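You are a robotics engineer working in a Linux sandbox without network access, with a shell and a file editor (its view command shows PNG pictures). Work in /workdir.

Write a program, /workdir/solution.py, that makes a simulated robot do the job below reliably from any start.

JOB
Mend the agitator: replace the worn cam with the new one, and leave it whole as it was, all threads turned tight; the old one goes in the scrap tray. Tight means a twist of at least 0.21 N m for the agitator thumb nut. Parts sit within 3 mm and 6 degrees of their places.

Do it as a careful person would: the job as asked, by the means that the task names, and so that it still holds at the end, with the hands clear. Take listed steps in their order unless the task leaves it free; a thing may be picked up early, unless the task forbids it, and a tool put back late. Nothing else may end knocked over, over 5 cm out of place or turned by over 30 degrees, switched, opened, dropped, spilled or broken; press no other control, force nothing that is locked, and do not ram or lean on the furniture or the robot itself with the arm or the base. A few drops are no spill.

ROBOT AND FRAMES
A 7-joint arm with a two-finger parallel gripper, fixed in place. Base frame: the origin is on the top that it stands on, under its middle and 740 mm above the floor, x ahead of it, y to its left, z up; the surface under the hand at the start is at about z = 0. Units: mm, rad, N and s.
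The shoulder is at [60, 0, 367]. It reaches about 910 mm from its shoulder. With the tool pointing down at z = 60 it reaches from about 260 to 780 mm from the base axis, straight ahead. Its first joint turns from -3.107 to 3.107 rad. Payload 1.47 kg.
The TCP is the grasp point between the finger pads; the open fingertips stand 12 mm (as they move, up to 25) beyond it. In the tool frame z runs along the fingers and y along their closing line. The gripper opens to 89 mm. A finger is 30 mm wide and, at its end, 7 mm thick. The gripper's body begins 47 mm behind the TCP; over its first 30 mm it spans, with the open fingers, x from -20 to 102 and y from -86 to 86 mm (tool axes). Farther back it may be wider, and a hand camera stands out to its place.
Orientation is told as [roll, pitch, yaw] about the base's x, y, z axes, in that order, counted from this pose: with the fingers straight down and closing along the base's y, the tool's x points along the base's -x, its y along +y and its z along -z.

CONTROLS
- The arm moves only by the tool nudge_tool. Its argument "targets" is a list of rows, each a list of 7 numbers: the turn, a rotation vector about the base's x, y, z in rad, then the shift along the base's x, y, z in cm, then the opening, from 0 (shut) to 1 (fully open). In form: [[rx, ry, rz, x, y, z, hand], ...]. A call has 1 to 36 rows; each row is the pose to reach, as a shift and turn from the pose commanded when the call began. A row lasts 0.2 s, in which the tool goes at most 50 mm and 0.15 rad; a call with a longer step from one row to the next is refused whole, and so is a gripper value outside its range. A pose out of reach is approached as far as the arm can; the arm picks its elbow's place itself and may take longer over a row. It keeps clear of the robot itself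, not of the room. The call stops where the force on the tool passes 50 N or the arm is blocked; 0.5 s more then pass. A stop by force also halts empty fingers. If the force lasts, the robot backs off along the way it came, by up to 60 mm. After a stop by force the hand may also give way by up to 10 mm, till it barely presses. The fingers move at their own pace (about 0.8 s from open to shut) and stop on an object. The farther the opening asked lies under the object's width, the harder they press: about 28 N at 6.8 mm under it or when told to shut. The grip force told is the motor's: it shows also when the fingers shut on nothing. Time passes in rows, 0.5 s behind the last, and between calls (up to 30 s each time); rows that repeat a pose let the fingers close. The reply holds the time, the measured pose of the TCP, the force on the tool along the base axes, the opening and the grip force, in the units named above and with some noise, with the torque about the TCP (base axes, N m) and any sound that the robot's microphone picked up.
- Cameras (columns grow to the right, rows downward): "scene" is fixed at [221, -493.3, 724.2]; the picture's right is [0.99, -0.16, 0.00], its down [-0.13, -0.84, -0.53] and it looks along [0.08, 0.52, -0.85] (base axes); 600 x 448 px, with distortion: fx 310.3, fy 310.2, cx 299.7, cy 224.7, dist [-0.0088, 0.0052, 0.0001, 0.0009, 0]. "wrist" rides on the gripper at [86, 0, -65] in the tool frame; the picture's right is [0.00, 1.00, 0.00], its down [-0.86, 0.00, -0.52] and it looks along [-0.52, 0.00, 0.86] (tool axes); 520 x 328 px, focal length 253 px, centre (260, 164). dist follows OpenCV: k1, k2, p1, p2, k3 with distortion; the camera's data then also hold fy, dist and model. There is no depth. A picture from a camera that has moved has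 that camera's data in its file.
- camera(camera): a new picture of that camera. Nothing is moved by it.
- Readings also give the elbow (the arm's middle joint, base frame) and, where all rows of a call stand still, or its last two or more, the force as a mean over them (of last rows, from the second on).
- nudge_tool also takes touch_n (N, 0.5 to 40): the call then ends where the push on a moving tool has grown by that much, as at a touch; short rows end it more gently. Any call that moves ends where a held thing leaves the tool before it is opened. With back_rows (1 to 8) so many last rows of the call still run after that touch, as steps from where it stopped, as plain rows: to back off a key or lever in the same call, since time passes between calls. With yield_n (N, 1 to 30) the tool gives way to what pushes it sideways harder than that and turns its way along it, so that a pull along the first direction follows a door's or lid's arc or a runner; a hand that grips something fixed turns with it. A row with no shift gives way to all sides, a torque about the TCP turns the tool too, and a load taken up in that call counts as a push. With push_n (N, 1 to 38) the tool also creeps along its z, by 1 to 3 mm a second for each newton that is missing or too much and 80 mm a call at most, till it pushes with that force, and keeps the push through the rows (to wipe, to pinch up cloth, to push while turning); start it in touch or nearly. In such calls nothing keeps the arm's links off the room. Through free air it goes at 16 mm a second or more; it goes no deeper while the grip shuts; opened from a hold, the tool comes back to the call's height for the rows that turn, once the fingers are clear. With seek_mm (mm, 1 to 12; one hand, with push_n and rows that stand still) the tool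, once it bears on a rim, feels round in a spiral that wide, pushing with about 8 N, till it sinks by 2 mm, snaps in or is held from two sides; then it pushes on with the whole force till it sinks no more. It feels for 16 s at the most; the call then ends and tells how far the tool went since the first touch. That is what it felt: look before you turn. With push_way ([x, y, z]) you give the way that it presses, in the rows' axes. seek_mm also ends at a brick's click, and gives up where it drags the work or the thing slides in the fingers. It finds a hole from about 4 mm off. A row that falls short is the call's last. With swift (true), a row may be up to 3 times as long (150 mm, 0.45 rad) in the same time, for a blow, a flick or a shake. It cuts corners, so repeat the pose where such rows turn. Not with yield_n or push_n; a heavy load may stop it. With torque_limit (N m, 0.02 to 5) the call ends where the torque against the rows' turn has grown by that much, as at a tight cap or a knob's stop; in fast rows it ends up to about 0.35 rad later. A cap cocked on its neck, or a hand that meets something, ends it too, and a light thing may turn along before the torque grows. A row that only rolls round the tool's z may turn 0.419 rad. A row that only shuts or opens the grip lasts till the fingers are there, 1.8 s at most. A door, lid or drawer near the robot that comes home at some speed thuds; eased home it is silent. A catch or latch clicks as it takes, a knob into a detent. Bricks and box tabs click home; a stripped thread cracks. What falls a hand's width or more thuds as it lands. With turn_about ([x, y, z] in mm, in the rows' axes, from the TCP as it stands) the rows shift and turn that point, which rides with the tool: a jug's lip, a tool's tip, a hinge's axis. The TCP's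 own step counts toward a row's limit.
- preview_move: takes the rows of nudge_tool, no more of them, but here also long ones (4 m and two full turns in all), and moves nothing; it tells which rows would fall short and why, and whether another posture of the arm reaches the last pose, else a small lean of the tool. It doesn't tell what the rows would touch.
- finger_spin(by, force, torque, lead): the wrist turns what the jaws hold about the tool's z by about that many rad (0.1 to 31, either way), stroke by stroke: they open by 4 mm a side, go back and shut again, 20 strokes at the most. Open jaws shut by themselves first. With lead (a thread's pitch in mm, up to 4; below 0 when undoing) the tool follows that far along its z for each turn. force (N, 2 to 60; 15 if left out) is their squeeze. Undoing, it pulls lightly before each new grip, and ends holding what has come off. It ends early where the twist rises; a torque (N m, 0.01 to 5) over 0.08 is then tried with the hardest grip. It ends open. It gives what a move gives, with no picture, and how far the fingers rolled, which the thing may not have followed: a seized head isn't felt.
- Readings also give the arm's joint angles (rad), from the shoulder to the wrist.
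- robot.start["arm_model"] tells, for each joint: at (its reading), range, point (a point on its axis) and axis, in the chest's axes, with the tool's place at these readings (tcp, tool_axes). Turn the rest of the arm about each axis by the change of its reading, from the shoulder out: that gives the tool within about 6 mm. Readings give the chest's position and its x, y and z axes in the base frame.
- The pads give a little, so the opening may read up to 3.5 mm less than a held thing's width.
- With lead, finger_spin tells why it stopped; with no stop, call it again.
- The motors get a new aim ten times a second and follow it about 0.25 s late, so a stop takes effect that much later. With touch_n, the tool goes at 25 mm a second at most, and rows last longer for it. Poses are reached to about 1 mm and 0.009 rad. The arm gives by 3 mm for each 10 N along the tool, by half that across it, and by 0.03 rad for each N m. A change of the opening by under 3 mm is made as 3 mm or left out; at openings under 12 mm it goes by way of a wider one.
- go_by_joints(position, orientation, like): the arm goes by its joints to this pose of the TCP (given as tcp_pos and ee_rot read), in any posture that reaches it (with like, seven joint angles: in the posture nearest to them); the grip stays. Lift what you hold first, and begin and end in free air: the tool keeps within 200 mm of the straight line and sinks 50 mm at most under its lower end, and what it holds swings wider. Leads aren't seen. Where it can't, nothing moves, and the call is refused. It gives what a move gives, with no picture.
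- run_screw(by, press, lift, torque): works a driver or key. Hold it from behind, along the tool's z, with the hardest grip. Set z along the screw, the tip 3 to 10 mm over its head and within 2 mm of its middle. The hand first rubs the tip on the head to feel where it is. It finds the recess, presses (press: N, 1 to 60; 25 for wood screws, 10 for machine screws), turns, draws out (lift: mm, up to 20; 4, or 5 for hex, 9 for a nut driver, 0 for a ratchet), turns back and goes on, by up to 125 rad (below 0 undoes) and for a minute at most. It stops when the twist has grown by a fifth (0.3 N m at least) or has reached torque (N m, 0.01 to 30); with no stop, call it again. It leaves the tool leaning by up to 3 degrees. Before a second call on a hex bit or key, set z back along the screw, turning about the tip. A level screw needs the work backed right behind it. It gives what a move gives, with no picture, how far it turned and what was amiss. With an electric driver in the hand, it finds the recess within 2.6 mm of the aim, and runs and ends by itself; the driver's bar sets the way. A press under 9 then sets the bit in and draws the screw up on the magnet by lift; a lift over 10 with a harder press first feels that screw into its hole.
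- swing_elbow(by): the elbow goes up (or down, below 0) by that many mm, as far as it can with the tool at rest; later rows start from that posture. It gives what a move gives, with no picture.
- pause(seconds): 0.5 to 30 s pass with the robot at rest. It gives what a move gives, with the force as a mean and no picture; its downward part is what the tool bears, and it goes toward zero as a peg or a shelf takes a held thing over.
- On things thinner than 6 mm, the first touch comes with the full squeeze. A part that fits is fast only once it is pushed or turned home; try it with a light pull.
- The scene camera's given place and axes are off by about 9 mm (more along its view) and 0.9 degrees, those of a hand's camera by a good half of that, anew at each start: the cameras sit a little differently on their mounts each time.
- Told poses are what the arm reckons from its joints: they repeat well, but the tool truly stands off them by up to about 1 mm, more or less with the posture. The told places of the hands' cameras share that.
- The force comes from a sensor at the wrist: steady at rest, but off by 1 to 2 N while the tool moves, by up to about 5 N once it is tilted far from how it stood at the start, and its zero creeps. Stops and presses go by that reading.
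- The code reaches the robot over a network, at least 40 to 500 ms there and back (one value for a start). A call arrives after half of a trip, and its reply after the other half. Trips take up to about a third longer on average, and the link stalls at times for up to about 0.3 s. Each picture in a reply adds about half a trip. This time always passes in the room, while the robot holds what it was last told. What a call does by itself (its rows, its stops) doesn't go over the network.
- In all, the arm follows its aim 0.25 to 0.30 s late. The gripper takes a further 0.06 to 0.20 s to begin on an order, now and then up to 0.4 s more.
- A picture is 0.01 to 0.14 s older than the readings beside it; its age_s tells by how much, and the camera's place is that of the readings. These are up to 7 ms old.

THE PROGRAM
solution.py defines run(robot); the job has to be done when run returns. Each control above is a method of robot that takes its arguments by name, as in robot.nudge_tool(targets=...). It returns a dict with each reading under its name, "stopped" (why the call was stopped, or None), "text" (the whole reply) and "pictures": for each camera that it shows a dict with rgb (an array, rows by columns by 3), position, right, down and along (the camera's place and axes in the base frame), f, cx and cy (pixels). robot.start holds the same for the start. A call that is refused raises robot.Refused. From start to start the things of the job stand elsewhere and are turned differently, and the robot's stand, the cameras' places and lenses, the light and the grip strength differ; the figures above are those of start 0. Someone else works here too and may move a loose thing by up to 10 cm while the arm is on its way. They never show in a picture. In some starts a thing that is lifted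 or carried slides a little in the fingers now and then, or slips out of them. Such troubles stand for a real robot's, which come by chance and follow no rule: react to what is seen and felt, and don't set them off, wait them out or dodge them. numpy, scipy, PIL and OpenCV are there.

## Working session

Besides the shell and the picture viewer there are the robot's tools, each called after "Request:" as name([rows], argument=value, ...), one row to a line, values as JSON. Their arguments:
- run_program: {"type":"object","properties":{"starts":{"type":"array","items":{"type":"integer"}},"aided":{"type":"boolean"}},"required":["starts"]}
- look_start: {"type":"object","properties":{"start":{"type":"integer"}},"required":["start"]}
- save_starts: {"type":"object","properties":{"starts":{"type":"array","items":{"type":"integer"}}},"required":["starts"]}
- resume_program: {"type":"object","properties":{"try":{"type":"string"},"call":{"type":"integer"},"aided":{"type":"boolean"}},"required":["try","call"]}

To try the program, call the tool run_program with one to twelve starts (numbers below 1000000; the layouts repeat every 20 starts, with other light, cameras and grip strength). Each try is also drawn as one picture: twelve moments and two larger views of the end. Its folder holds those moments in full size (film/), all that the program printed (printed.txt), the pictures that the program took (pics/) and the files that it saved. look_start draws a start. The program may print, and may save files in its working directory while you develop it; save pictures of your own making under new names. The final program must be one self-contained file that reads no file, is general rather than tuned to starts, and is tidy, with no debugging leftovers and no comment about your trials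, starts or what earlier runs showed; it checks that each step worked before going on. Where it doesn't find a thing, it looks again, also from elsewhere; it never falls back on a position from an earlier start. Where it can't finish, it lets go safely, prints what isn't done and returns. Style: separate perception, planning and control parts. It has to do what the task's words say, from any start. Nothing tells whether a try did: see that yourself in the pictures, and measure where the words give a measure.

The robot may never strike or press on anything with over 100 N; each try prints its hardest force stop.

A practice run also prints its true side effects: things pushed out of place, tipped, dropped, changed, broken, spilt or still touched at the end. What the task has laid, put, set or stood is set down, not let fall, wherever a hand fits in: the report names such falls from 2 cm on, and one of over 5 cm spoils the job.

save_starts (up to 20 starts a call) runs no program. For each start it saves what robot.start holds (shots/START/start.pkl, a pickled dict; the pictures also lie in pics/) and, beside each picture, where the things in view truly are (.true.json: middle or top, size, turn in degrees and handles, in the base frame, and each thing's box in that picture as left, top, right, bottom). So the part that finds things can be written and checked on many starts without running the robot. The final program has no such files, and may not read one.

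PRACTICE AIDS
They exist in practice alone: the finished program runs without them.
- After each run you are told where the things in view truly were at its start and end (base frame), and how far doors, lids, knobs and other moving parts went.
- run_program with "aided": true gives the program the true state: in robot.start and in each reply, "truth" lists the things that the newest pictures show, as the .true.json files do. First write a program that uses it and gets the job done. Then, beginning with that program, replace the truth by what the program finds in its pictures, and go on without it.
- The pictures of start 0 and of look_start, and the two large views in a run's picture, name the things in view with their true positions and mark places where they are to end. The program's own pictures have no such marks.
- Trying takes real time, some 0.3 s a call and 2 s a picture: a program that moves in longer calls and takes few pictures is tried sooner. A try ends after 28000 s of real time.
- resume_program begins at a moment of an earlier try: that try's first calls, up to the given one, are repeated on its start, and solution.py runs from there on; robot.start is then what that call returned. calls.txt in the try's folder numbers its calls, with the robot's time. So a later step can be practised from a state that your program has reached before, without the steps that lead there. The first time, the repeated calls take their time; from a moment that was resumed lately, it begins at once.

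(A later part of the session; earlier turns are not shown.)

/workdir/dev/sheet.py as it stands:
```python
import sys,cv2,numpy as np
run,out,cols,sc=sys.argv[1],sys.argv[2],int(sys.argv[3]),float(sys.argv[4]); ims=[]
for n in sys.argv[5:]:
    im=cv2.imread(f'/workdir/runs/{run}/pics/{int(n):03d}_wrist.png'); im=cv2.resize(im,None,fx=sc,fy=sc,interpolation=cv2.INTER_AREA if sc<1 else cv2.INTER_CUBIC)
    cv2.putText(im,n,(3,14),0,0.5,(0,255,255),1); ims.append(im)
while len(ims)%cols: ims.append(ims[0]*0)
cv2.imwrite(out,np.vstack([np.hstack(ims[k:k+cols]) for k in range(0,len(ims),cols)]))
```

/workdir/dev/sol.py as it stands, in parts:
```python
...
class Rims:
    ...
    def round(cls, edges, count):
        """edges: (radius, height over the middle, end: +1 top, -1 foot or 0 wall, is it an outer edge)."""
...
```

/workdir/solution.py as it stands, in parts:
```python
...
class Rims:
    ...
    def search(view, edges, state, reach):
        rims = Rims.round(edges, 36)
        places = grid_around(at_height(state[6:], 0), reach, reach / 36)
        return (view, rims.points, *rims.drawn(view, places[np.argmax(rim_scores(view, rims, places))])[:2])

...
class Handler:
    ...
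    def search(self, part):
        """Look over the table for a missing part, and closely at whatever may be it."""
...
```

```bash
cd /workdir && cat src/d_plan.py
```

```text
# ======================================================================================
# Planning
# ======================================================================================

CELL = 5.0
TALL = 270.0                  # taken for whatever is neither bare table nor a known thing
SILL_FOOT, SILL_DEPTH = 200.0, 50.0   # from this height on, things may stand out this far from a wall
TOUCHING = 100.0              # the cost from which the hand may touch something
GRAZING = 240.0               # the cost up to which it only grazes it
PUT_MARGIN = 4.0              # a part's setting down is planned this far over its spot
DRAG = 36.0                   # the length of a stroke that drags a part out
LEANS = np.arange(-6, 10) / 10
HAND_LENGTH = 247.0           # from the wrist to the TCP
CAMERA_IN_TOOL = np.array([87.0, 0.0, -65.0])
CLEAR_SIGHT = unit(np.array([-0.33, 0.0, 1.0]))   # a ray of the hand camera that passes the fingers
FINGERTIPS = box((-15, 15), (-7, 7), (0, 0), 3.5) + [0.0, 0.0, tip_reach(0.0)]
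HAND_BODY = np.vstack([box((-45, 45), (-55, 55), (-380, -77), 28),
                       box((-22, 60), (-55, 55), (-77, -47), 25),
                       box((-80, -45), (-25, 25), (-140, -85), 20),
                       box((60, 104), (-22, 22), (-95, -47), 12)])


@dataclass
class Plan:
    """A pose of the tool, the opening needed there, from how far over it the fingers come, and where they go on."""
    cost: float
    position: np.ndarray
    axes: np.ndarray
    opening: float
    rise: float = 0.0
    stroke: np.ndarray = None

    @property
    def over(self):
        return self.position + self.rise * UP


@cache
def hand_points(opening):
    """Points that fill the hand, in the tool frame."""
    return np.vstack(finger_boxes(opening) + [HAND_BODY])


def in_reach(position, axes):
    """Whether the arm reaches a tool pose without being stretched or folded up."""
    flange = position - HAND_LENGTH * axes[:, 2] - SHOULDER
    wrist = flange - 76.0 * unit(flange - (flange @ axes[:, 2]) * axes[:, 2])
    return np.linalg.norm(wrist) < 640.0 and min(np.hypot(*flange[:2]), gap(position, SHOULDER) + 80) > 245.0


def cramp(plan):
    """The cost of a pose for which the arm has to fold up."""
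    return max(0.0, 300.0 - gap(plan.position - HAND_LENGTH * plan.axes[:, 2], SHOULDER)) / 30


def within_reach(position, axes):
    """The nearest position, toward or away from the robot, that is in reach."""
    away = heading(bearing(position)) * (5.0 if gap(position, SHOULDER) < 450 else -5.0)
    tries = (position + k * away for k in range(120))
    return next((point for point in tries if in_reach(point, axes)), position)


def yaws_at(place, phase=None, period=KNURL, play=2.2):
    """The yaws in step with phase that turn the wrist by play at most from its middle, the easiest first."""
    easy = easy_yaw(place)
    first = 0.0 if phase is None else wrap(phase - easy, period)
    rolls = [first + k * period for k in range(-12, 13) if abs(first + k * period) <= play]
    return [easy + roll for roll in sorted(rolls or [first], key=abs)]


def by_its_ends(pose, axes):
    return abs(pose.axis @ axes[:, 1]) > 0.9


def grip_width(part, pose, axes):
    return part.height if by_its_ends(pose, axes) else part.width


def grasp_position(part, pose, axes):
    """The TCP at which the pads hold a part near its top and the fingertips keep off what it rests on."""
    pad = min(part.depth / 2, 14.0)
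    middle = pose.middle
    if pose.tilt < 2.0 and not by_its_ends(pose, axes):
        middle = middle + (part.height / 2 - part.depth + pad) * pose.axis
    floor = max(lowest(part, pose), AUGER_TOP if middle[2] > AUGER_TOP else 0.0) + 1.5
    corner = middle[2] - 15.0 * abs(axes[2, 0]) - pad * abs(axes[2, 2])
    return middle + UP * max(0.0, floor - corner) - axes[:, 2] * (tip_reach(grip_width(part, pose, axes)) - pad)


def grasp_plan(part, pose, axes, spare):
    position = grasp_position(part, pose, axes)
    return Plan(0.0, position, axes, min(grip_width(part, pose, axes) + spare, FULL_OPENING),
                outline(part, pose)[:, 2].max() + 38.0 - position[2])


def gripped(pose, position, axes):
    """A part's pose in the tool frame once the jaws have centred and squared it."""
    grip = pose.into(position, axes)
    kept = np.array([0.0, 1.0, 0.0] if by_its_ends(pose, axes) else [1.0, 0.0, 1.0])
    return Pose(grip.middle * [1, 0, 1], unit(grip.axis * kept))


def upright_lean(grip):
    """The lean of the tool at which a held part stands upright."""
    return np.arctan2(grip.axis[0], -grip.axis[2])


def resting_tilt(part, tilt):
    """The tilt into which a part settles when it is let go: on its foot, its side or its top."""
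    topple = np.arctan2(part.foot_radius, part.height / 2)
    return 0.0 if tilt < topple else np.pi if tilt > np.pi - topple else np.pi / 2


def settled(part, pose, floor):
    """How a part comes to rest that is let go in a pose."""
    tilt = resting_tilt(part, pose.tilt) % (np.pi if part.flat else np.inf)
    axis = np.cos(tilt) * UP + np.sin(tilt) * heading(direction(pose.axis))
    return Pose(pose.middle + UP * (floor - lowest(part, Pose(pose.middle, axis))), axis)


def release_cost(part, grip, lean):
    """How bad it is to let a part go at a lean of the tool: on its foot is best, then on its side."""
    tilt = np.arccos(np.clip(grip.axis[0] * np.sin(lean) - grip.axis[2] * np.cos(lean), -1, 1))
    rest = resting_tilt(part, tilt)
    unsure = resting_tilt(part, tilt - 0.25) != resting_tilt(part, tilt + 0.25)
    wrong = 0.0 if part.flat and rest == np.pi else rest * (0.5 if part is WORN_CAM else 14.0)
    return wrong + 12.0 * abs(tilt - rest) + 30.0 * unsure + abs(lean)


class Bench:
    """What is known of the table and the things on it."""

    def __init__(self, board):
        self.board = board
        self.tray = None
        self.poses = {}
        self.corner = board.middle[:2] - 750.0
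        steps = np.arange(301) * CELL
        x, y = np.meshgrid(self.corner[0] + steps, self.corner[1] + steps, indexing="ij")
        self.cells = np.stack([x, y, np.zeros_like(x)], -1)
        self.stand = STAND.covers(self.cells, STAND_HALF)
        self.table = np.ones(x.shape, bool)
        self.walls = np.array([[-np.inf, -np.inf], [np.inf, np.inf]])
        self.to_brink = np.full(x.shape, np.inf)   # how far each cell lies inside the table's open edge

    def set_table(self, bare):
        """The table is what was seen bare, with the low things that stood on it then.

        A wall is taken to stand at each of its edges but the long one on the robot's side.
        """
        table = bare | self.board.covers(self.cells, BOARD_HALF + 25)
        table |= ndimage.binary_dilation(self.stand, iterations=12) & (self.cells[..., 0] > 0)
        if self.tray:
            table |= self.tray.covers(self.cells, TRAY_HALF + 25)
        labels, _ = ndimage.label(~table)
        self.table = table | (np.bincount(labels.ravel())[labels] * CELL ** 2 < 100.0 ** 2)
        self.walls = np.percentile(self.board.local(self.cells[bare]), [0.7, 99.3], axis=0)
        across = np.argmin(self.walls[1] - self.walls[0])
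        brink = int(self.board.local(SHOULDER)[across] > 0), across
        self.to_brink = (self.walls[brink] - self.board.local(self.cells)[..., across]) * np.sign(self.walls[brink])
        self.walls[brink] *= np.inf

    def distances(self, place):
        return np.linalg.norm(self.cells[..., :2] - place[:2], axis=-1)

    def lookup(self, grid, points):
        index = np.clip(np.round((points[..., :2] - self.corner) / CELL).astype(int), 0, len(grid) - 1)
        return grid[index[..., 0], index[..., 1]]

    def on_shaft(self, part):
        middle = self.poses[part].middle
        return gap(middle, self.board.middle) < AUGER_RADIUS + part.radius and middle[2] > AUGER_FOOT

    def in_tray(self, part):
        pose = self.poses[part]
        return self.tray.covers(outline(part, pose), TRAY_HALF + 2).all() and lowest(part, pose) < TRAY_FLOOR + 6

    def ground(self):
        """The height of what a loose part would lie on, for each cell."""
        radius = self.distances(self.board.middle)
        on_fin = np.abs(np.diff(np.abs(self.board.local(self.cells))))[..., 0] < CELL
        heights = np.where(self.board.covers(self.cells, BOARD_HALF), BOARD_TOP, STAND_TOP * self.stand)
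        skirt = np.interp(radius, [AUGER_RADIUS, SKIRT_RADIUS], [36.0, SKIRT_EDGE], AUGER_TOP, 0.0)
        fins = np.interp(radius, [AUGER_RADIUS, SKIRT_RADIUS], [68.0, 34.0], 0.0, 0.0) * on_fin
        heights = np.maximum.reduce([heights, skirt, fins])
        if self.tray:
            heights[self.tray.covers(self.cells, TRAY_HALF + 2)] = TRAY_RIM + PUT_MARGIN
            heights[self.tray.covers(self.cells, TRAY_HALF - 4)] = TRAY_FLOOR
        return heights

    def unknown_heights(self):
        """The heights taken for what is not table: tall, but for what the parts nearby tell.

        Past the open edge there is air beside a part, and a leaning disc shows the slope behind it.
        """
        heights = np.full(self.table.shape, TALL)
        for part, pose in self.poses.items():
            distances = self.distances(pose.middle)
            heights[(self.to_brink < 40) & (distances < 120)] = 0.0
            if part.flat and 0.6 < pose.tilt < 1.3:
                slope = ((pose.middle - self.cells) @ pose.axis - part.height / 2) / pose.axis[2]
                heights = np.where(distances < 60, slope.clip(0.0, heights), heights)
        return heights

    def heights(self, without=None):
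        """The height of what stands on each cell."""
        heights = np.where(self.table | self.stand, self.ground(), self.unknown_heights())
        heights[self.distances(SHOULDER) < 85] = SHOULDER[2]
        heights[self.distances(self.board.middle) < CELL] = STUD_TOP
        for part, pose in self.poses.items():
            if part is not without:
                rims = outline(part, pose)
                near = self.distances(pose.middle) < max(gap(point, pose.middle) for point in rims) + 2
                heights[near] = np.maximum(heights[near], rims[:, 2].max())
        return heights

    def can_rest(self, part, pose):
        """Whether a part in a pose neither floats nor is sunk in the table."""
        under = self.distances(pose.middle) < np.hypot(part.radius, part.height / 2) + CELL
        return -4.0 < lowest(part, pose) < self.heights(part)[under].max() + 10.0

    def surface(self):
        """Points on the table and on the known things."""
        return (self.cells + self.heights()[..., None] * UP)[self.table & ~self.stand]

    def crowding(self, without):
        """A function that tells how near the hand comes to things at a position of a plan; 0 is roomy."""
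        heights = self.heights(without)
        grown = [(ndimage.maximum_filter(heights, cells), weight)
                 for cells, weight in ((1, TOUCHING), (3, TOUCHING), (7, 3.0), (13, 1.0))]

        def cost(plan, position):
            points = position + hand_points(plan.opening) @ plan.axes.T
            local = self.board.local(points)
            to_wall = np.minimum(local - self.walls[0], self.walls[1] - local).min(axis=1)
            if np.any(to_wall < 10.0 + SILL_DEPTH * (points[:, 2] > SILL_FOOT)):
                return np.inf
            depths = [(np.maximum(self.lookup(grid, points) - points[:, 2], 0), weight) for grid, weight in grown]
            return sum(weight * (1 + np.sqrt(depth.mean())) for depth, weight in depths if depth.any())
        return cost

    def ranked(self, plans, without, most=TOUCHING):
        """The plans that are in reach and not too crowded, with their crowding added; the best first."""
        crowding = self.crowding(without)
        plans = [(plan, crowding(plan, plan.position)) for plan in plans
                 if in_reach(plan.position, plan.axes) and in_reach(plan.over + 10 * UP, plan.axes)]
        plans = [replace(plan, cost=plan.cost + cost + cramp(plan)) for plan, cost in plans
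                 if cost < most and crowding(plan, plan.over) < TOUCHING]
        return sorted(plans, key=lambda plan: plan.cost)

    def way_is_free(self, start, plan, held):
        """Whether the hand touches nothing on the straight way from start to over a plan's position."""
        crowding = self.crowding(held)
        return all(crowding(plan, point) < TOUCHING for point in np.linspace(start, plan.over, 20))

    def waypoint(self, position, axes):
        """The nearest position in reach at which the hand can turn without meeting a wall."""
        local = self.board.local(position)
        inward = np.clip(local, self.walls[0] + 175.0, self.walls[1] - 175.0) - local
        return within_reach(position + turn(self.board.yaw * UP) @ at_height(inward, 0), axes)

    def travel_height(self, way, hand, held):
        """The TCP's height at which points of the hand pass over everything, along a way of tool poses."""
        heights = np.where(self.stand, STAND_TOP, np.maximum(self.heights(held), CUP.height))
        heights = ndimage.maximum_filter(heights, 11)
        return 20.0 + max((self.lookup(heights, position + hand @ axes.T) - hand @ axes[2]).max()
                          for position, axes in way)

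    def stack_top(self, without):
        """The height of the stud, or of the parts on it."""
        return max([STUD_TOP] + [pose.middle[2] + part.height / 2 for part, pose in self.poses.items()
                                 if part is not without and self.on_shaft(part)])

    def parking_spots(self, part, avoid=()):
        """Free places on the table for a part, as (cost, place), the best first."""
        heights = self.heights(part)
        room = ndimage.distance_transform_edt(self.table & (heights == 0)) * CELL
        headroom = ndimage.distance_transform_edt(heights < 70) * CELL
        reach = self.distances(SHOULDER)
        cost = (self.distances(self.board.middle) + 3 * np.maximum(0, 75 - room) + 2 * np.maximum(0, 150 - headroom)
                + np.maximum(0, np.abs(reach - 470) - 110) + 0.7 * np.maximum(0, 330 - self.to_brink)) / 100
        cost[(room < part.radius + 22) | (reach < 290) | (reach > 665)] = np.inf
        for place in avoid:
            cost[self.distances(place) < 70] = np.inf
        return spread_out(self.cells.reshape(-1, 3), cost.ravel(), 45.0, 12)

    def tray_spots(self):
        """Places in the tray, as (cost, place); its middle is best."""
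        middle = at_height(self.tray.middle, TRAY_FLOOR)
        return [(np.linalg.norm(offset / [44, 26, 1]), middle + turn(self.tray.yaw * UP) @ offset)
                for offset in box((-44, 44), (-26, 26), (0, 0), 15)]

    def lookouts(self, first):
        """Places from over which the table is searched, beginning with one of them."""
        around = [place for place in self.board.middle + ring(380.0, 0.0, 7) if self.lookup(self.table, place)]
        return [at_height(first, 0)] + sorted([self.board.middle] + around, key=lambda place: gap(place, first))

    def plan_views(self, place, distance, yaw, held):
        """Plans to see a place from about a distance, at about a yaw."""
        plans = []
        for other in yaws_at(place, yaw, KNURL / 2, 2.4):
            for lean in (0.0, -0.3, 0.3, 0.6, 0.9):
                axes = tool_axes(other, lean)
                for farther in (0.0, 50.0, 110.0, 190.0):
                    position = place - axes @ (CAMERA_IN_TOOL + (distance + farther) * CLEAR_SIGHT)
                    hidden = out_of_sight(self.board.middle, position + axes @ CAMERA_IN_TOOL, place, 20.0)
                    cost = abs(wrap(other - yaw)) + 3 * abs(lean) + farther / 70 + 6 * hidden
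                    plans.append(Plan(cost, position, axes, FULL_OPENING))
        return self.ranked(plans, held)

    def plan_puts(self, part, grip, width, spots):
        """Plans to set a held part down on one of the spots, as nearly on its foot as may be."""
        leans = np.r_[LEANS, np.clip(upright_lean(grip), LEANS[0], LEANS[-1])]
        leans = sorted(leans, key=lambda lean: release_cost(part, grip, lean))[:6] + [0.0]
        plans = []
        for cost, place in spots:
            for yaw in yaws_at(place, period=KNURL / 2, play=2.0):
                for lean in leans:
                    axes = tool_axes(yaw, lean)
                    hanging = grip.out_of(np.zeros(3), axes)
                    effort = cost + release_cost(part, grip, lean) + 0.3 * abs(yaw - easy_yaw(place))
                    position = place - at_height(hanging.middle, lowest(part, hanging))
                    plans.append(Plan(effort, position + PUT_MARGIN * UP, axes, min(width + 12, FULL_OPENING), 40.0))
        return self.ranked(plans, part)

    def plan_grasps(self, part, phase=None, least_lean=LEANS[0]):
        """Plans to take a part: with the tool upright if it stands, else so that it can be stood up."""
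        pose = self.poses[part]
        if abs(pose.axis[2]) > 0.99:
            yaws = yaws_at(pose.middle, phase)
        else:
            yaws = yaws_at(pose.middle, direction(pose.axis), KNURL / 2, 2.7)
        slope = turn_between(UP, pose.axis if 0.15 < pose.tilt < 0.6 else UP)
        crowding = self.crowding(part)
        plans = []
        for yaw in yaws:
            for lean in LEANS[LEANS >= least_lean]:
                axes = slope @ tool_axes(yaw, lean)
                closed = grasp_plan(part, pose, axes, 0.0)
                grip = gripped(pose, closed.position, axes)
                askew = np.arccos(min(grip.axis @ (pose.axis @ axes), 1.0))
                if askew > 0.45 or crowding(closed, closed.position) > GRAZING:
                    continue
                cost = (min(release_cost(part, grip, later) for later in LEANS[1:-1]) + 20 * askew + 2 * abs(lean)
                        + 8 * (pose.upright and lean != 0) + 0.3 * abs(yaw - easy_yaw(pose.middle)))
                for spare in (26.0, 10.0):
                    plans.append(replace(grasp_plan(part, pose, axes, spare), cost=cost - spare / 10))
        return self.ranked(plans, part, GRAZING)

    def ways_out(self, part):
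        """The level directions in which a cornered or far-off part gains most room, the best first."""
        heights = np.where(self.table, self.heights(part), TALL).clip(max=100.0)
        tightness = ndimage.gaussian_filter(heights, 25.0 / CELL) + np.abs(self.distances(SHOULDER) - 470) / 20
        ways = ring(1.0, 0.0, 24)
        return ways[np.argsort(self.lookup(tightness, self.poses[part].middle + DRAG * ways))[:5]]

    def plan_drags(self, part):
        """Plans to set the shut fingertips on a part and drag it out, with the hand leaning about that way.

        On a part that will roll they begin behind its top and go less far, or they would slide off its front.
        """
        pose = self.poses[part]
        top = at_height(pose.middle, outline(part, pose)[:, 2].max())
        lying = abs(pose.axis[2]) < 0.5
        plans = []
        for (rank, way), veer, lean in product(enumerate(self.ways_out(part)), (0.0, -0.7, 0.7), LEANS[LEANS >= 0]):
            rolling = np.cross(way, pose.axis)[2] ** 2 * lying
            for yaw in yaws_at(top, direction(way), np.pi / 4, 2.7):
                axes = turn(lean * heading(direction(way) + veer + np.pi / 2)) @ tool_axes(yaw)
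                tips = FINGERTIPS @ axes.T
                contact = tips[tips[:, 2] < tips[:, 2].min() + 6.0].mean(axis=0)
                for ahead in (-10.0, -3.0, 5.0, 12.0) if lying else (-3.0, 5.0):
                    position = top + ahead * way - at_height(contact, tips[:, 2].min())
                    cost = rank / 2 + 2 * abs(veer) + 3 * lean + ahead / 2 + 25 * rolling * max(ahead, 0.0)
                    plans.append(Plan(cost, position, axes, 0.0, 30.0, DRAG * (1 - 0.4 * rolling) * way))
        crowding = self.crowding(part)
        return [plan for plan in self.ranked(plans, part, 2 * TOUCHING)
                if crowding(plan, plan.position + plan.stroke) < TOUCHING]

    def lean_for_tray(self):
        """The least lean of the tool at which it reaches well into the tray."""
        pose = standing(WORN_CAM, self.tray.middle - 15 * heading(bearing(self.tray.middle)), TRAY_FLOOR)
        for lean in LEANS[LEANS >= 0]:
            axes = tool_axes(easy_yaw(pose.middle), lean)
            if gap(pose.middle, SHOULDER) < 500 or in_reach(grasp_position(WORN_CAM, pose, axes) + 55 * UP, axes):
                break
        return lean
```

```bash
cd /workdir && cat src/e_arm.py; cat dev/harness.py; sed -n 325,354p runs/059_start2022/calls.txt | awk '{printf "%s:%s:%s ", $1,$2,substr($4,1,3)}'; python3 dev/sheet.py 059_start2022 pics/s.png 3 1.0 371 376 383
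```

```text
# ======================================================================================
# Control: the arm
# ======================================================================================

SWING_RADIUS = 370.0          # with the tool this far out, the elbow swings clear of the robot's stand


class Arm:
    """Moves the tool, and keeps track of the pose that was last commanded (the aim)."""

    def __init__(self, robot):
        self.robot = robot
        self.reading = robot.start
        self.opening = FULL_OPENING
        self.load = None          # the width of the part that is being carried
        self.heard = ""
        self.aim_here()

    @property
    def position(self):
        return np.array(self.reading["tcp_pos"], float)

    @property
    def axes(self):
        return Rotation.from_euler("xyz", self.reading["ee_rot"]).as_matrix() @ TOOL_DOWN

    @property
    def yaw(self):
        return yaw_and_swing(self.axes)[0]

    @property
    def roll(self):
        """How far the wrist is turned from its middle."""
        joint = self.reading["joint angles"][6]
        return wrap(yaw_and_swing(self.aim_axes)[0] - easy_yaw(self.aim) + joint) - joint

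    @property
    def drift(self):
        """How far the elbow has drifted to one side."""
        return abs(self.reading["joint angles"][2])

    @property
    def width(self):
        return self.reading["grip_width"]

    @property
    def fell_short(self):
        return "out of reach" in self.reading["text"]

    def aim_here(self):
        self.aim, self.aim_axes = self.position, self.axes

    def take_reply(self, reply):
        self.reading = reply
        self.heard += f" {reply.get('heard', '')}".rstrip()
        if reply["stopped"] or self.fell_short:
            self.aim_here()
        if self.load is not None and self.width < self.load - 5.0:
            self.load = None
            raise Trouble("a part slipped out of the fingers")

    def rows(self, steps):
        return [np.r_[spin, shift / 10, self.opening / FULL_OPENING].tolist() for spin, shift in steps]

    def steps_to(self, poses):
        return [(turn_vector(axes @ self.aim_axes.T), position - self.aim) for position, axes in poses]

    def send(self, steps, **options):
        """Run steps of (turn, shift) from the aim; tell whether the call was stopped."""
        reply = self.robot.nudge_tool(targets=self.rows(steps), **options)
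        self.aim, self.aim_axes = self.aim + steps[-1][1], turn(steps[-1][0]) @ self.aim_axes
        self.take_reply(reply)
        return bool(reply["stopped"])

    def can_reach(self, poses):
        return "would fall short" not in self.robot.preview_move(targets=self.rows(self.steps_to(poses)))["text"]

    def path(self, position, axes, step):
        """Poses from the aim to a goal that keep off the robot's column and the wrist's stop."""
        (yaw0, swing0), (yaw1, swing1) = yaw_and_swing(self.aim_axes), yaw_and_swing(axes)
        arc = bearing(position) - bearing(self.aim)
        sweep = wrap(yaw1 - easy_yaw(position)) - self.roll + arc
        closest = min(gap(self.aim, SHOULDER), gap(position, SHOULDER))

        def point(share):
            straight = self.aim + (position - self.aim) * share
            radius = min(closest + 150.0 * max(abs(arc) - 0.3, 0.0) * np.sin(np.pi * share), SWING_RADIUS)
            way = bearing(straight) if abs(arc) < 2.0 else bearing(self.aim) + arc * share
            return at_height(SHOULDER + heading(way) * max(radius, gap(straight, SHOULDER)), straight[2])

        length = 60 * np.linalg.norm(np.diff([point(k / 60) for k in range(61)], axis=0), axis=1).max()
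        count = int(np.ceil(max(length / step, (abs(sweep) + np.linalg.norm(swing1 - swing0)) / 0.13, 1)))
        return [(point(share), turn(swing0 + (swing1 - swing0) * share) @ tool_axes(yaw0 + sweep * share))
                for share in np.arange(1, count + 1) / count]

    def move(self, position, axes=None, step=40.0):
        """Go through free air to a pose, or as near to it as the arm can."""
        axes = self.aim_axes if axes is None else axes
        while True:
            poses = self.path(position, axes, step)
            if self.send(self.steps_to(poses[:22])):
                raise Trouble(f"the arm was stopped {self.reading['stopped']}")
            if len(poses) <= 22 or self.fell_short:
                break
        self.aim = self.aim + 0.5 * (self.position - self.aim)
        self.aim_axes = turn(0.5 * turn_vector(self.axes @ self.aim_axes.T)) @ self.aim_axes

    def rise(self, height, step=20.0):
        self.move(self.aim + height * UP, step=step)

    def bob(self, height=0.0, still=0):
        """One small step up or down from the aim, with rows at rest after it."""
        return self.send([(np.zeros(3), height * UP)] * (1 + still))

    def settle(self, position, axes, tolerance):
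        """Go to a pose and correct it by the readings."""
        self.move(position, axes, step=25.0)
        for gain in (0.8, 0.7, 0.6, 0.5, 0.5):
            error, twist = position - self.position, turn_vector(axes @ self.axes.T)
            if np.hypot(*error[:2]) < tolerance and abs(error[2]) < 1.0 and np.linalg.norm(twist) < 0.01:
                return
            self.send([(gain * twist, gain * error)])
        if np.linalg.norm(position - self.position) > 3.0:
            raise Trouble("the arm does not reach its aim")

    def lower(self, z, step=1.0, touch=3.0):
        """Go straight down to a height or to a touch; tell whether there was a touch."""
        for attempt in range(8):
            drop = min(self.position[2] - z, 36 * step)
            if drop < 0.8 or (attempt and self.fell_short):
                break
            count = min(int(np.ceil(drop / step)), 36)
            if self.send([(np.zeros(3), -UP * drop * (k + 1) / count) for k in range(count)], touch_n=touch):
                return True
        return False

    def push(self, force, rows, stroke=(0.0, 0.0, 0.0), **options):
        """Press along the fingers with a force, at rest or through a stroke, and keep pressing."""
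        shifts = np.linspace(np.zeros(3), stroke, rows + 1)[1:]
        self.send([(np.zeros(3), shift) for shift in shifts], push_n=force, **options)

    def relax(self):
        """Let the aim come up till the tool no longer presses."""
        for _ in range(4):
            if self.reading["force"][2] < 2.5:
                break
            self.bob(0.33 * self.reading["force"][2])
        self.aim_here()

    def screw(self, angle, about, step, **options):
        """Turn about an upright axis and follow a right-hand thread; tell whether it was stopped."""
        count = int(np.ceil(abs(angle) / step))
        lever = at_height(self.position - about, 0)
        angles = angle * np.arange(1, count + 1) / count
        steps = [(a * UP, turn(a * UP) @ lever - lever + UP * PITCH * a / (2 * np.pi)) for a in angles]
        return self.send(steps, **options)

    def jaws(self, opening):
        """Drive the fingers to an opening; give the width at which they stand."""
        self.load = None
        self.opening = np.clip(opening, 0.0, FULL_OPENING)
        self.bob(still=1)
        return self.width

    def wait(self, seconds):
        self.take_reply(self.robot.pause(seconds=seconds))

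    def straighten(self):
        """Bring the elbow back into the upright plane through the tool, if the robot finds a way."""
        joints = self.reading["joint angles"]
        like = [float(bearing(self.position)), joints[1], 0.0, joints[3], 0.0, joints[5], float(-self.roll)]
        try:
            self.take_reply(self.robot.go_by_joints(position=self.reading["tcp_pos"],
                                                    orientation=self.reading["ee_rot"], like=like))
        except self.robot.Refused:
            return
        self.aim_here()




# ---------------- development harness ----------------
import pickle as _pk, inspect as _ins, traceback as _tb, time as _time, re as _re
np.set_printoptions(precision=2,suppress=True,linewidth=220)
_LOG=open('log.txt','w'); _SHOTS=[]; _STATE={}
def _log(*a): print(*a,file=_LOG,flush=True)
_NAMES={'softener cup':'softener cup','thumb nut':'agitator thumb nut','seal':'agitator seal','worn cam':'worn cam','new cam':'new cam'}
def _truth(part):
    for t in _STATE.get('truth') or []:
        if t['name']==_NAMES[part.name]: return t
def _where(): return '>'.join(f.function for f in reversed(_ins.stack(0)[2:12]) if f.function not in ('run','_run','<lambda>','send','<module>','w','_run_code','_run_module_as_main','<genexpr>','call','persist'))
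class _Proxy:
    def __init__(s,r): s._r=r; s.start=r.start; s.Refused=r.Refused; s.n=0
    def __getattr__(s,name):
        def call(**kw):
            s.n+=1
            try: r=getattr(s._r,name)(**kw)
            except s._r.Refused as e: _log(f'#{s.n} REFUSED',name,_where(),e); raise
            if name=='camera':
                _STATE['truth']=r.get('truth'); m=_STATE['m']
                _SHOTS.append(dict(n=s.n,where=_where(),pic=r['pictures'][kw['camera']],truth=r.get('truth'),mount=m.mount,gains=m.gains,pos=m.arm.position,axes=m.arm.axes,width=m.arm.width,held=m.held and m.held.name,grip=m.held and (m.grip.middle,m.grip.axis)))
                _log(f'#{s.n} PIC {len(_SHOTS)-1}',_where())
            elif name=='preview_move': _log(f'#{s.n} PREVIEW',_where(),r['text'][:200])
            else:
                ex=[x for x in r['text'].split('\n') if not x.startswith(('time','tcp_pos','ee_rot','force','moment','grip_width','grasp_force','joint','elbow','chest','stopped in','mean force','stops so far'))]
                q=r['joint angles']
                _log(f"#{s.n} t{r['time']} {_where()} p{r['tcp_pos']} y{r['ee_rot'][2]} F{r['force']} Mz{r['moment'][2]} w{r['grip_width']}/{r['grasp_force']} q3 {q[2]} q7 {q[6]}",('STOP '+r['stopped'][8:75]) if r['stopped'] else '',*ex)
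            return r
        return call
def _fmt(x):
    if isinstance(x,Pose): return f'{x.middle} ax{x.axis}'
    if isinstance(x,Plate): return f'{x.middle[:2]} {np.degrees(x.yaw):.0f}'
    if isinstance(x,Plan): return f'Plan(c{x.cost:.1f} {x.position} {_fmt(x.axes)} o{x.opening:.0f})'
    if isinstance(x,Picture): return 'pic'
    if isinstance(x,(tuple,list)): return '('+', '.join(_fmt(y) for y in x[:4])+')'
    if isinstance(x,np.ndarray) and x.shape==(3,3): y,s=yaw_and_swing(x); return f'yaw{y:.2f} lean{np.arcsin(x[2,0]):.2f}'
    if isinstance(x,float): return f'{x:.3f}'
    return str(x)
def _wrapf(f):
    def w(*a,**k):
        t0=_time.process_time(); r=f(*a,**k); part=next((x for x in a if isinstance(x,Part)),None); t=part and _truth(part)
        _log('   =',f.__name__,part.name if part else '',_fmt(r),f"| TRUE {t['centre']} y{t['yaw']} t{t['tilt']}" if t else '',f'err {r.middle-t["centre"]}' if t and isinstance(r,Pose) else '',f'{_time.process_time()-t0:.1f}s',f"sc{_STATE['ss']:.2f}" if f.__name__=='find_standing' else '')
        return r
    return w
for _n in 'spot_agitator calibrate board_yaw find_tray find_standing fit_pose find_in_hand dog_turn find_anyhow likely_places'.split():
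    if _n in globals(): globals()[_n]=_wrapf(globals()[_n])
for _c,_ns in ((Bench,'lean_for_tray'),(Handler,'approach feel_cup_floor'),(Mender,'tighten holds_fast')):
    for _n in _ns.split():
        if hasattr(_c,_n): setattr(_c,_n,_wrapf(getattr(_c,_n)))
_ss=standing_scores
def standing_scores(*a):
    r=_ss(*a); _STATE['ss']=r.max(); return r
_init=Mender.__init__
def _i(s,r): _init(s,r); _STATE['m']=s
Mender.__init__=_i
def _ti(s,*a): Exception.__init__(s,*a); _log('!!! TROUBLE',type(s).__name__,*a,_where())
Trouble.__init__=_ti
_run=run
def run(robot):
    try: _run(_Proxy(robot))
    finally:
        for x in _SHOTS: x['pic']=dict(x['pic'],rgb=cv2.imencode('.png',x['pic']['rgb'])[1])
        _pk.dump(_SHOTS,open('shots.pkl','wb'))
        b=_STATE['m'].bench
        if b is not None: cv2.imwrite('map.png',np.clip(b.heights()**.5*15,0,255).astype(np.uint8).T[::-1])
        if b is not None: _pk.dump(dict(table=b.table,walls=b.walls,board=(b.board.middle,b.board.yaw),tray=b.tray and (b.tray.middle,b.tray.yaw),poses={p.name:(q.middle,q.axis) for p,q in b.poses.items()}),open('bench.pkl','wb'))
325:515.9:pre 326:517.5:nud 327:518.4:nud 328:519.5:nud 329:520.3:nud 330:520.4:cam 331:521.4:nud 332:523.7:nud 333:525.2:nud 334:526.0:nud 335:526.1:cam 336:527.5:nud 337:529.7:nud 338:533.8:nud 339:534.6:nud 340:535.5:nud 341:535.6:cam 342:537.3:nud 343:538.2:nud 344:539.9:nud 345:540.8:nud 346:546.9:nud 347:548.3:nud 348:549.1:nud 349:551.0:nud 350:556.1:nud 351:558.4:nud 352:559.2:nud 353:560.7:nud 354:563.3:pau 
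```

View /workdir/pics/s.png

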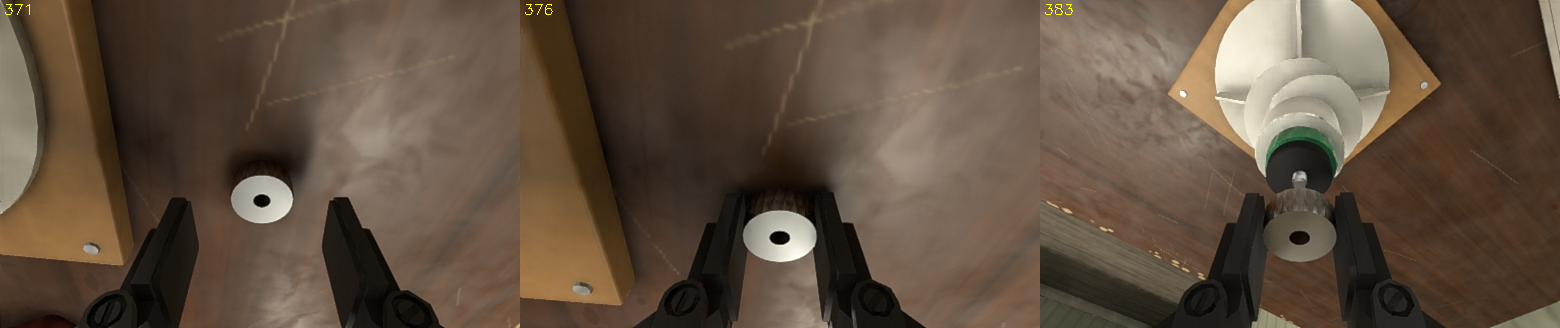

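```bash
cd /workdir && cat > dev/probe.py <<'E'
def run(robot):
    r=robot.start
    print({k:r.get(k) for k in ('time','tcp_pos','ee_rot','force','moment','grip_width','stopped','heard')})
    r=robot.camera(camera='wrist')
    for t in r.get('truth') or []:
        if 'nut' in t['name'] or 'seal' in t['name'] or 'base' in t['name']: print(t['name'],t['centre'],t['yaw'],t['tilt'])
E
cp dev/probe.py solution.py
```

```text
(no output)
```

Request:
resume_program(try="059_start2022", call=347, aided=true)

```text
start 2022: the program ran to its end; ended at 548 s after 1 calls; force stops 1, the hardest at 50 N; side effects: ag nut is still touched; picture: runs/060_start2022/film.png
truly, at the start (base frame, mm): agitator base middle [318.0, -560.0, 86.0], turned -90.0 degrees; agitator auger middle [318.0, -560.0, 131.0], turned -90.0 degrees; new cam middle [232.0, -766.0, 17.0], turned -20.0 degrees; softener cup middle [318.0, -560.0, 214.0], turned -90.0 degrees; scrap top [279.0, -259.0, 4.0], turned -55.0 degrees
truly, at the end (base frame, mm): agitator base middle [318.0, -560.0, 86.0], turned -90.0 degrees; agitator auger middle [319.0, -559.0, 131.0], turned -90.0 degrees; new cam middle [319.0, -560.0, 173.0], turned 4.0 degrees; agitator seal middle [318.0, -559.0, 195.0], turned -90.0 degrees; agitator thumb nut middle [312.0, -558.0, 214.0], turned -174.0 degrees; softener cup middle [400.0, -371.0, 38.0], turned -73.0 degrees; worn cam middle [283.0, -260.0, 21.0], turned -31.0 degrees; scrap top [279.0, -259.0, 4.0], turned -55.0 degrees; scrap tray middle [279.0, -259.0, 15.0], turned -55.0 degrees; leaflet middle [610.0, -869.0, 133.0], turned -101.0 degrees
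{'time': 548.3, 'tcp_pos': [316.3, -558.3, 236.3], 'ee_rot': [-0.014, -0.009, 0.117], 'force': [0.7, -0.7, 0.0], 'moment': [0.11, 0.1, 0.02], 'grip_width': 30.8, 'stopped': None, 'heard': None}
agitator base [318.0, -560.0, 86.0] -90.0 0
agitator seal [318.0, -559.0, 195.0] -90.0 0
agitator thumb nut [312.0, -558.0, 214.0] -174.0 2
```

Request:
resume_program(try="059_start2022", call=344, aided=true)

```text
start 2022: the program ran to its end; ended at 540 s after 1 calls; force stops 1, the hardest at 50 N; side effects: ag nut is still touched; picture: runs/061_start2022/film.png
truly, at the start (base frame, mm): agitator base middle [318.0, -560.0, 86.0], turned -90.0 degrees; agitator auger middle [318.0, -560.0, 131.0], turned -90.0 degrees; new cam middle [232.0, -766.0, 17.0], turned -20.0 degrees; softener cup middle [318.0, -560.0, 214.0], turned -90.0 degrees; scrap top [279.0, -259.0, 4.0], turned -55.0 degrees
truly, at the end (base frame, mm): agitator base middle [318.0, -560.0, 86.0], turned -90.0 degrees; agitator auger middle [319.0, -559.0, 131.0], turned -90.0 degrees; new cam middle [319.0, -560.0, 173.0], turned 4.0 degrees; agitator seal middle [318.0, -559.0, 195.0], turned -90.0 degrees; agitator thumb nut middle [323.0, -555.0, 214.0], turned 41.0 degrees; softener cup middle [400.0, -371.0, 38.0], turned -73.0 degrees; worn cam middle [283.0, -260.0, 21.0], turned -31.0 degrees; scrap top [279.0, -259.0, 4.0], turned -55.0 degrees; scrap tray middle [279.0, -259.0, 15.0], turned -55.0 degrees; leaflet middle [610.0, -869.0, 133.0], turned -101.0 degrees
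{'time': 539.9, 'tcp_pos': [318.7, -560.6, 236.1], 'ee_rot': [-0.009, -0.012, -2.396], 'force': [7.5, -14.4, 0.4], 'moment': [0.71, 0.32, 0.0], 'grip_width': 30.5, 'stopped': 'stopped in row 6: the force on the tool passed its limit at 50 N (the readings are from after the stop); the commanded pose is now the measured one', 'heard': None}
agitator base [318.0, -560.0, 86.0] -90.0 0
agitator seal [318.0, -559.0, 195.0] -90.0 0
agitator thumb nut [321.0, -557.0, 215.0] 40.0 8
```

Request:
resume_program(try="059_start2022", call=346, aided=true)

```text
start 2022: the program ran to its end; ended at 547 s after 1 calls; force stops 1, the hardest at 50 N; side effects: ag nut is still touched; picture: runs/062_start2022/film.png
truly, at the start (base frame, mm): agitator base middle [318.0, -560.0, 86.0], turned -90.0 degrees; agitator auger middle [318.0, -560.0, 131.0], turned -90.0 degrees; new cam middle [232.0, -766.0, 17.0], turned -20.0 degrees; softener cup middle [318.0, -560.0, 214.0], turned -90.0 degrees; scrap top [279.0, -259.0, 4.0], turned -55.0 degrees
truly, at the end (base frame, mm): agitator base middle [318.0, -560.0, 86.0], turned -90.0 degrees; agitator auger middle [319.0, -559.0, 131.0], turned -90.0 degrees; new cam middle [319.0, -560.0, 173.0], turned 4.0 degrees; agitator seal middle [318.0, -559.0, 195.0], turned -90.0 degrees; agitator thumb nut middle [312.0, -559.0, 214.0], turned -175.0 degrees; softener cup middle [400.0, -371.0, 38.0], turned -73.0 degrees; worn cam middle [283.0, -260.0, 21.0], turned -31.0 degrees; scrap top [279.0, -259.0, 4.0], turned -55.0 degrees; scrap tray middle [279.0, -259.0, 15.0], turned -55.0 degrees; leaflet middle [610.0, -869.0, 133.0], turned -101.0 degrees
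{'time': 546.9, 'tcp_pos': [316.4, -558.5, 235.9], 'ee_rot': [-0.017, -0.012, 0.114], 'force': [1.5, 0.3, 4.7], 'moment': [0.09, 0.05, 0.03], 'grip_width': 30.8, 'stopped': None, 'heard': None}
agitator base [318.0, -560.0, 86.0] -90.0 0
agitator seal [318.0, -559.0, 195.0] -90.0 0
agitator thumb nut [312.0, -559.0, 214.0] -175.0 2
```

Request:
resume_program(try="059_start2022", call=341, aided=true)

```text
start 2022: the program ran to its end; ended at 536 s after 1 calls; force stops 0; side effects: ag nut is still touched; picture: runs/063_start2022/film.png
truly, at the start (base frame, mm): agitator base middle [318.0, -560.0, 86.0], turned -90.0 degrees; agitator auger middle [318.0, -560.0, 131.0], turned -90.0 degrees; new cam middle [232.0, -766.0, 17.0], turned -20.0 degrees; softener cup middle [318.0, -560.0, 214.0], turned -90.0 degrees; scrap top [279.0, -259.0, 4.0], turned -55.0 degrees
truly, at the end (base frame, mm): agitator base middle [318.0, -560.0, 86.0], turned -90.0 degrees; agitator auger middle [319.0, -559.0, 131.0], turned -90.0 degrees; new cam middle [319.0, -560.0, 173.0], turned 4.0 degrees; agitator seal middle [318.0, -559.0, 195.0], turned -90.0 degrees; agitator thumb nut middle [319.0, -560.0, 237.0], turned 43.0 degrees; softener cup middle [400.0, -371.0, 38.0], turned -73.0 degrees; worn cam middle [283.0, -260.0, 21.0], turned -31.0 degrees; scrap top [279.0, -259.0, 4.0], turned -55.0 degrees; scrap tray middle [279.0, -259.0, 15.0], turned -55.0 degrees
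{'time': 535.6, 'tcp_pos': [319.6, -559.9, 257.8], 'ee_rot': [-0.003, 0.002, -2.393], 'force': [0.5, -0.8, -0.5], 'moment': [0.11, 0.06, 0.01], 'grip_width': 30.5, 'stopped': None, 'heard': None}
agitator base [318.0, -560.0, 86.0] -90.0 0
agitator seal [318.0, -559.0, 195.0] -90.0 0
agitator thumb nut [319.0, -560.0, 237.0] 43.0 1
```

```bash
cd /workdir && cp keep/solution_058.py solution.py; ls runs/*/log.txt | wc -l; f=$(ls runs/04[0-5]*/log.txt | tail -1); grep "start_nut" $f | grep -v fetch | cut -c1-210 | sed 's/screw_nut>start_nut>//'; grep -A8 "start_nut>holds_fast" $f | tail -8 | cut -c1-200; cat > dev/t_start.py <<'E'
import glob,re,numpy as np,json
np.set_printoptions(precision=1,suppress=True,linewidth=200)
def rd(l):
    return np.array(json.loads(re.search(r' p(\[.*?\])',l)[1])),np.array(json.loads(re.search(r' F(\[.*?\])',l)[1]))
R=[]
for f in sorted(glob.glob('/workdir/runs/*/log.txt')):
    if int(f.split('/')[-2][:3])<27: continue
    L=[l for l in open(f) if l.startswith('#') and ' p[' in l]
    for i,l in enumerate(L):
        if 'start_nut>lower' in l and i+3<len(L) and 'start_nut>bob' in L[i+1]:
            a=[rd(x) for x in L[i-1:i+4]]
            R.append((f.split('/')[-2],a,l.split('STOP')[-1][:40] if 'STOP' in l else ''))
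print(len(R))
M=np.array([[a[0][0][2]-a[1][0][2],np.hypot(*a[1][1][:2]),a[1][1][2],a[2][1][2],a[3][0][2]-a[1][0][2],np.hypot(*a[3][1][:2]),a[3][1][2],a[4][0][2]-a[3][0][2],a[4][1][2],a[0][1][2]] for _,a,_ in R])
print('drop Fxy Fz | Fz_bob | dz_screw Fxy Fz | rise Fz | Fz_free')
for q in (0,5,50,95,100): print(q,np.percentile(M,q,axis=0))
import collections; print(collections.Counter(re.sub(r'\d+','',s) for _,_,s in R))
E
python3 dev/t_start.py
```

```text
168
54
drop Fxy Fz | Fz_bob | dz_screw Fxy Fz | rise Fz | Fz_free
0 [  2.1   0.1  -3.6  -2.5  -2.4   0.3  -5.6   0.  -10.9  -2.3]
5 [ 2.6  0.2 -1.8 -1.5 -1.7  0.6 -3.5  0.  -9.7 -1.7]
50 [ 3.8  1.1 -0.4 -0.2 -0.7  2.7  2.   0.  -4.8 -0.8]
95 [ 4.9  2.4  0.4  0.7 -0.4  5.7  3.7  0.1 -2.4  0.1]
100 [ 5.9  3.7  0.9  1.1 -0.3  7.4  5.   1.7 -0.3  0.6]
Counter({' in row : the force on the tool changed': 53, ' in row : the force on the tool change': 1})
```

```bash
cd /workdir && cat > dev/t_pull.py <<'E'
import glob,re,numpy as np,json
np.set_printoptions(precision=1,suppress=True,linewidth=200)
def rd(l):
    return np.array(json.loads(re.search(r' p(\[.*?\])',l)[1])),np.array(json.loads(re.search(r' F(\[.*?\])',l)[1]))
R={}
for f in sorted(glob.glob('/workdir/runs/*/log.txt')):
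    if int(f.split('/')[-2][:3])<20: continue
    L=[l for l in open(f) if l.startswith('#') and ' p[' in l]
    for i,l in enumerate(L):
        if 'holds_fast>bob' in l and 'holds_fast' not in L[i-1]:
            (p0,f0),(p1,f1)=rd(L[i-1]),rd(l)
            R.setdefault(('start' if 'start_nut' in l else 'undo',p1[2]-p0[2]>1.3),[]).append((f.split('/')[-2],l.split()[0],p1[2]-p0[2],f0[2],f1[2],p0[2]))
for k,v in R.items():
    M=np.array([x[2:] for x in v]); print(k,len(v),'rise F0 F1 z')
    for q in (0,2,50,98,100): print('  ',q,np.percentile(M,q,axis=0))
    print('  ',[(x[0],x[1],*np.round(x[2:],1).tolist()) for x in sorted(v,key=lambda x:x[4]*(1 if k[1] else -1))[:4]])
E
python3 dev/t_pull.py; f=$(grep -l start_nut runs/04[0-9]*/log.txt | tail -1); grep -A22 "start_nut>hold_over_shaft>look>bob" $f | head -24 | cut -c1-170 | sed 's/screw_nut>//; s/start_nut>//; s/q3 .* q7 [-0-9.]*//'
```

```text
('undo', np.False_) 992 rise F0 F1 z
   0 [ -0.1  -2.9 -11.7 226. ]
   2 [  0.   -0.5  -9.1 226.4]
   50 [  0.    0.3  -6.2 230.2]
   98 [  0.1   2.9  -3.6 233.7]
   100 [  0.2   4.6  -0.3 234.3]
   [('026_start111', '#80', 0.1, 0.1, -0.3, 228.3), ('036_start140', '#67', 0.1, 1.1, -1.6, 228.6), ('031_start115', '#65', 0.1, 0.4, -1.9, 227.9), ('026_start102', '#66', 0.0, 0.4, -2.2, 227.3)]
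('undo', np.True_) 124 rise F0 F1 z
   0 [  2.1  -0.8  -1.4 231.7]
   2 [  2.3  -0.5  -1.3 231.8]
   50 [  2.9   0.   -0.8 233.9]
   98 [  3.8   1.2  -0.  234.7]
   100 [  4.    2.    0.4 234.8]
   [('031_start119', '#124', 2.9, -0.4, -1.4, 234.1), ('022_start28', '#162', 2.5, -0.5, -1.3, 232.1), ('025_start39', '#146', 2.8, -0.4, -1.3, 232.7), ('033_start133', '#124', 3.2, -0.4, -1.3, 233.9)]
('start', np.False_) 76 rise F0 F1 z
   0 [  0.   -5.6 -10.9 230.4]
   2 [  0.   -4.4  -9.9 230.6]
   50 [  0.    1.8  -4.8 232.8]
   98 [  0.1   4.2  -2.3 235.1]
   100 [  0.6   5.   -0.8 236.2]
   [('033_start127', '#309', 0.6, 2.8, -0.8, 235.0), ('056_start243', '#468', 0.1, 4.7, -1.9, 232.9), ('033_start131', '#340', 0.0, 3.5, -2.7, 232.8), ('031_start115', '#581', 0.0, 5.0, -2.8, 233.6)]
('start', np.True_) 1 rise F0 F1 z
   0 [  1.7   3.7  -0.3 234.6]
   2 [  1.7   3.7  -0.3 234.6]
   50 [  1.7   3.7  -0.3 234.6]
   98 [  1.7   3.7  -0.3 234.6]
   100 [  1.7   3.7  -0.3 234.6]
   [('033_start131', '#326', 1.7, 3.7, -0.3, 234.6)]
#468 t887.3 hold_over_shaft>look>bob p[168.5, -260.0, 257.7] y-2.433 F[-0.2, 0.0, -0.5] Mz-0.02 w30.4/28.0  
#469 PIC 64 hold_over_shaft>look
   = find_in_hand thumb nut [ 168.05 -260.31  236.35] ax[-0.  0.  1.] | TRUE [169.0, -259.0, 237.0] y40.0 t0 err [-0.95 -1.31 -0.65] 0.6s 
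#470 t889.7 hold_over_shaft>settle>move p[168.4, -259.6, 237.6] y-2.433 F[-0.1, 0.3, -0.1] Mz0.0 w30.4/28.0  
#471 t892.0 lower p[168.4, -259.8, 234.6] y-2.433 F[0.0, -0.2, 0.2] Mz-0.01 w30.4/28.0  STOP in row 7: the force on the tool change
#472 t893.2 bob p[168.4, -259.8, 234.6] y-2.433 F[-0.1, 0.0, 0.1] Mz-0.01 w30.4/28.2  
#473 t899.6 screw p[167.2, -260.2, 232.9] y0.077 F[-0.7, -0.1, -3.2] Mz0.01 w30.4/27.4  
#474 t901.1 holds_fast>bob p[167.2, -260.2, 232.9] y0.077 F[1.2, -4.3, -10.9] Mz-0.03 w30.4/27.7  
#475 t902.3 holds_fast>bob p[167.2, -260.2, 232.9] y0.077 F[0.0, -0.4, -3.4] Mz-0.03 w30.4/28.2  
   = holds_fast  True   0.0s 
#476 t904.0 regrip_nut>jaws>bob p[167.9, -259.7, 233.4] y0.077 F[-0.4, -0.1, 0.2] Mz-0.01 w42.8/0.0  
#477 t909.4 regrip_nut>settle>move p[168.5, -259.8, 229.9] y2.85 F[-0.5, 0.0, 0.3] Mz-0.02 w42.8/0.1  
#478 t911.9 regrip_nut>settle>move p[168.6, -259.9, 228.7] y-2.428 F[-0.3, -0.2, 0.3] Mz-0.02 w42.8/0.2  
#479 t913.7 regrip_nut>jaws>bob p[168.4, -259.7, 228.7] y-2.431 F[-0.8, 1.1, 0.4] Mz-0.02 w30.4/28.1  
#480 t921.8 screw p[167.4, -259.9, 228.0] y0.084 F[-0.2, 0.3, 0.4] Mz0.01 w30.4/27.5  
#481 t923.6 regrip_nut>jaws>bob p[167.4, -259.9, 227.9] y0.084 F[-0.2, -0.2, 0.2] Mz-0.01 w42.8/0.1  
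#482 t928.9 regrip_nut>settle>move p[168.4, -260.2, 227.7] y2.85 F[-0.2, -0.1, 0.2] Mz-0.02 w42.8/0.1  
#483 t931.5 regrip_nut>settle>move p[168.5, -260.0, 227.6] y-2.431 F[-0.3, 0.3, 0.4] Mz-0.01 w42.8/0.1  
#484 t933.2 regrip_nut>jaws>bob p[168.4, -259.8, 227.7] y-2.433 F[-0.9, 1.1, 0.4] Mz-0.01 w30.4/27.9  
#485 t941.4 screw p[167.5, -260.0, 227.1] y0.084 F[-0.2, 0.1, 0.3] Mz0.0 w30.4/28.5  
#486 t943.2 regrip_nut>jaws>bob p[167.5, -260.0, 227.1] y0.084 F[0.1, -0.2, 0.4] Mz-0.01 w42.8/0.1  
#487 t948.5 regrip_nut>settle>move p[168.6, -259.8, 227.6] y2.853 F[-0.3, -0.2, 0.2] Mz-0.01 w42.8/0.1  
#488 t951.1 regrip_nut>settle>move p[168.4, -259.7, 228.3] y-2.426 F[-0.4, -0.1, 0.1] Mz-0.01 w42.8/0.1  
```

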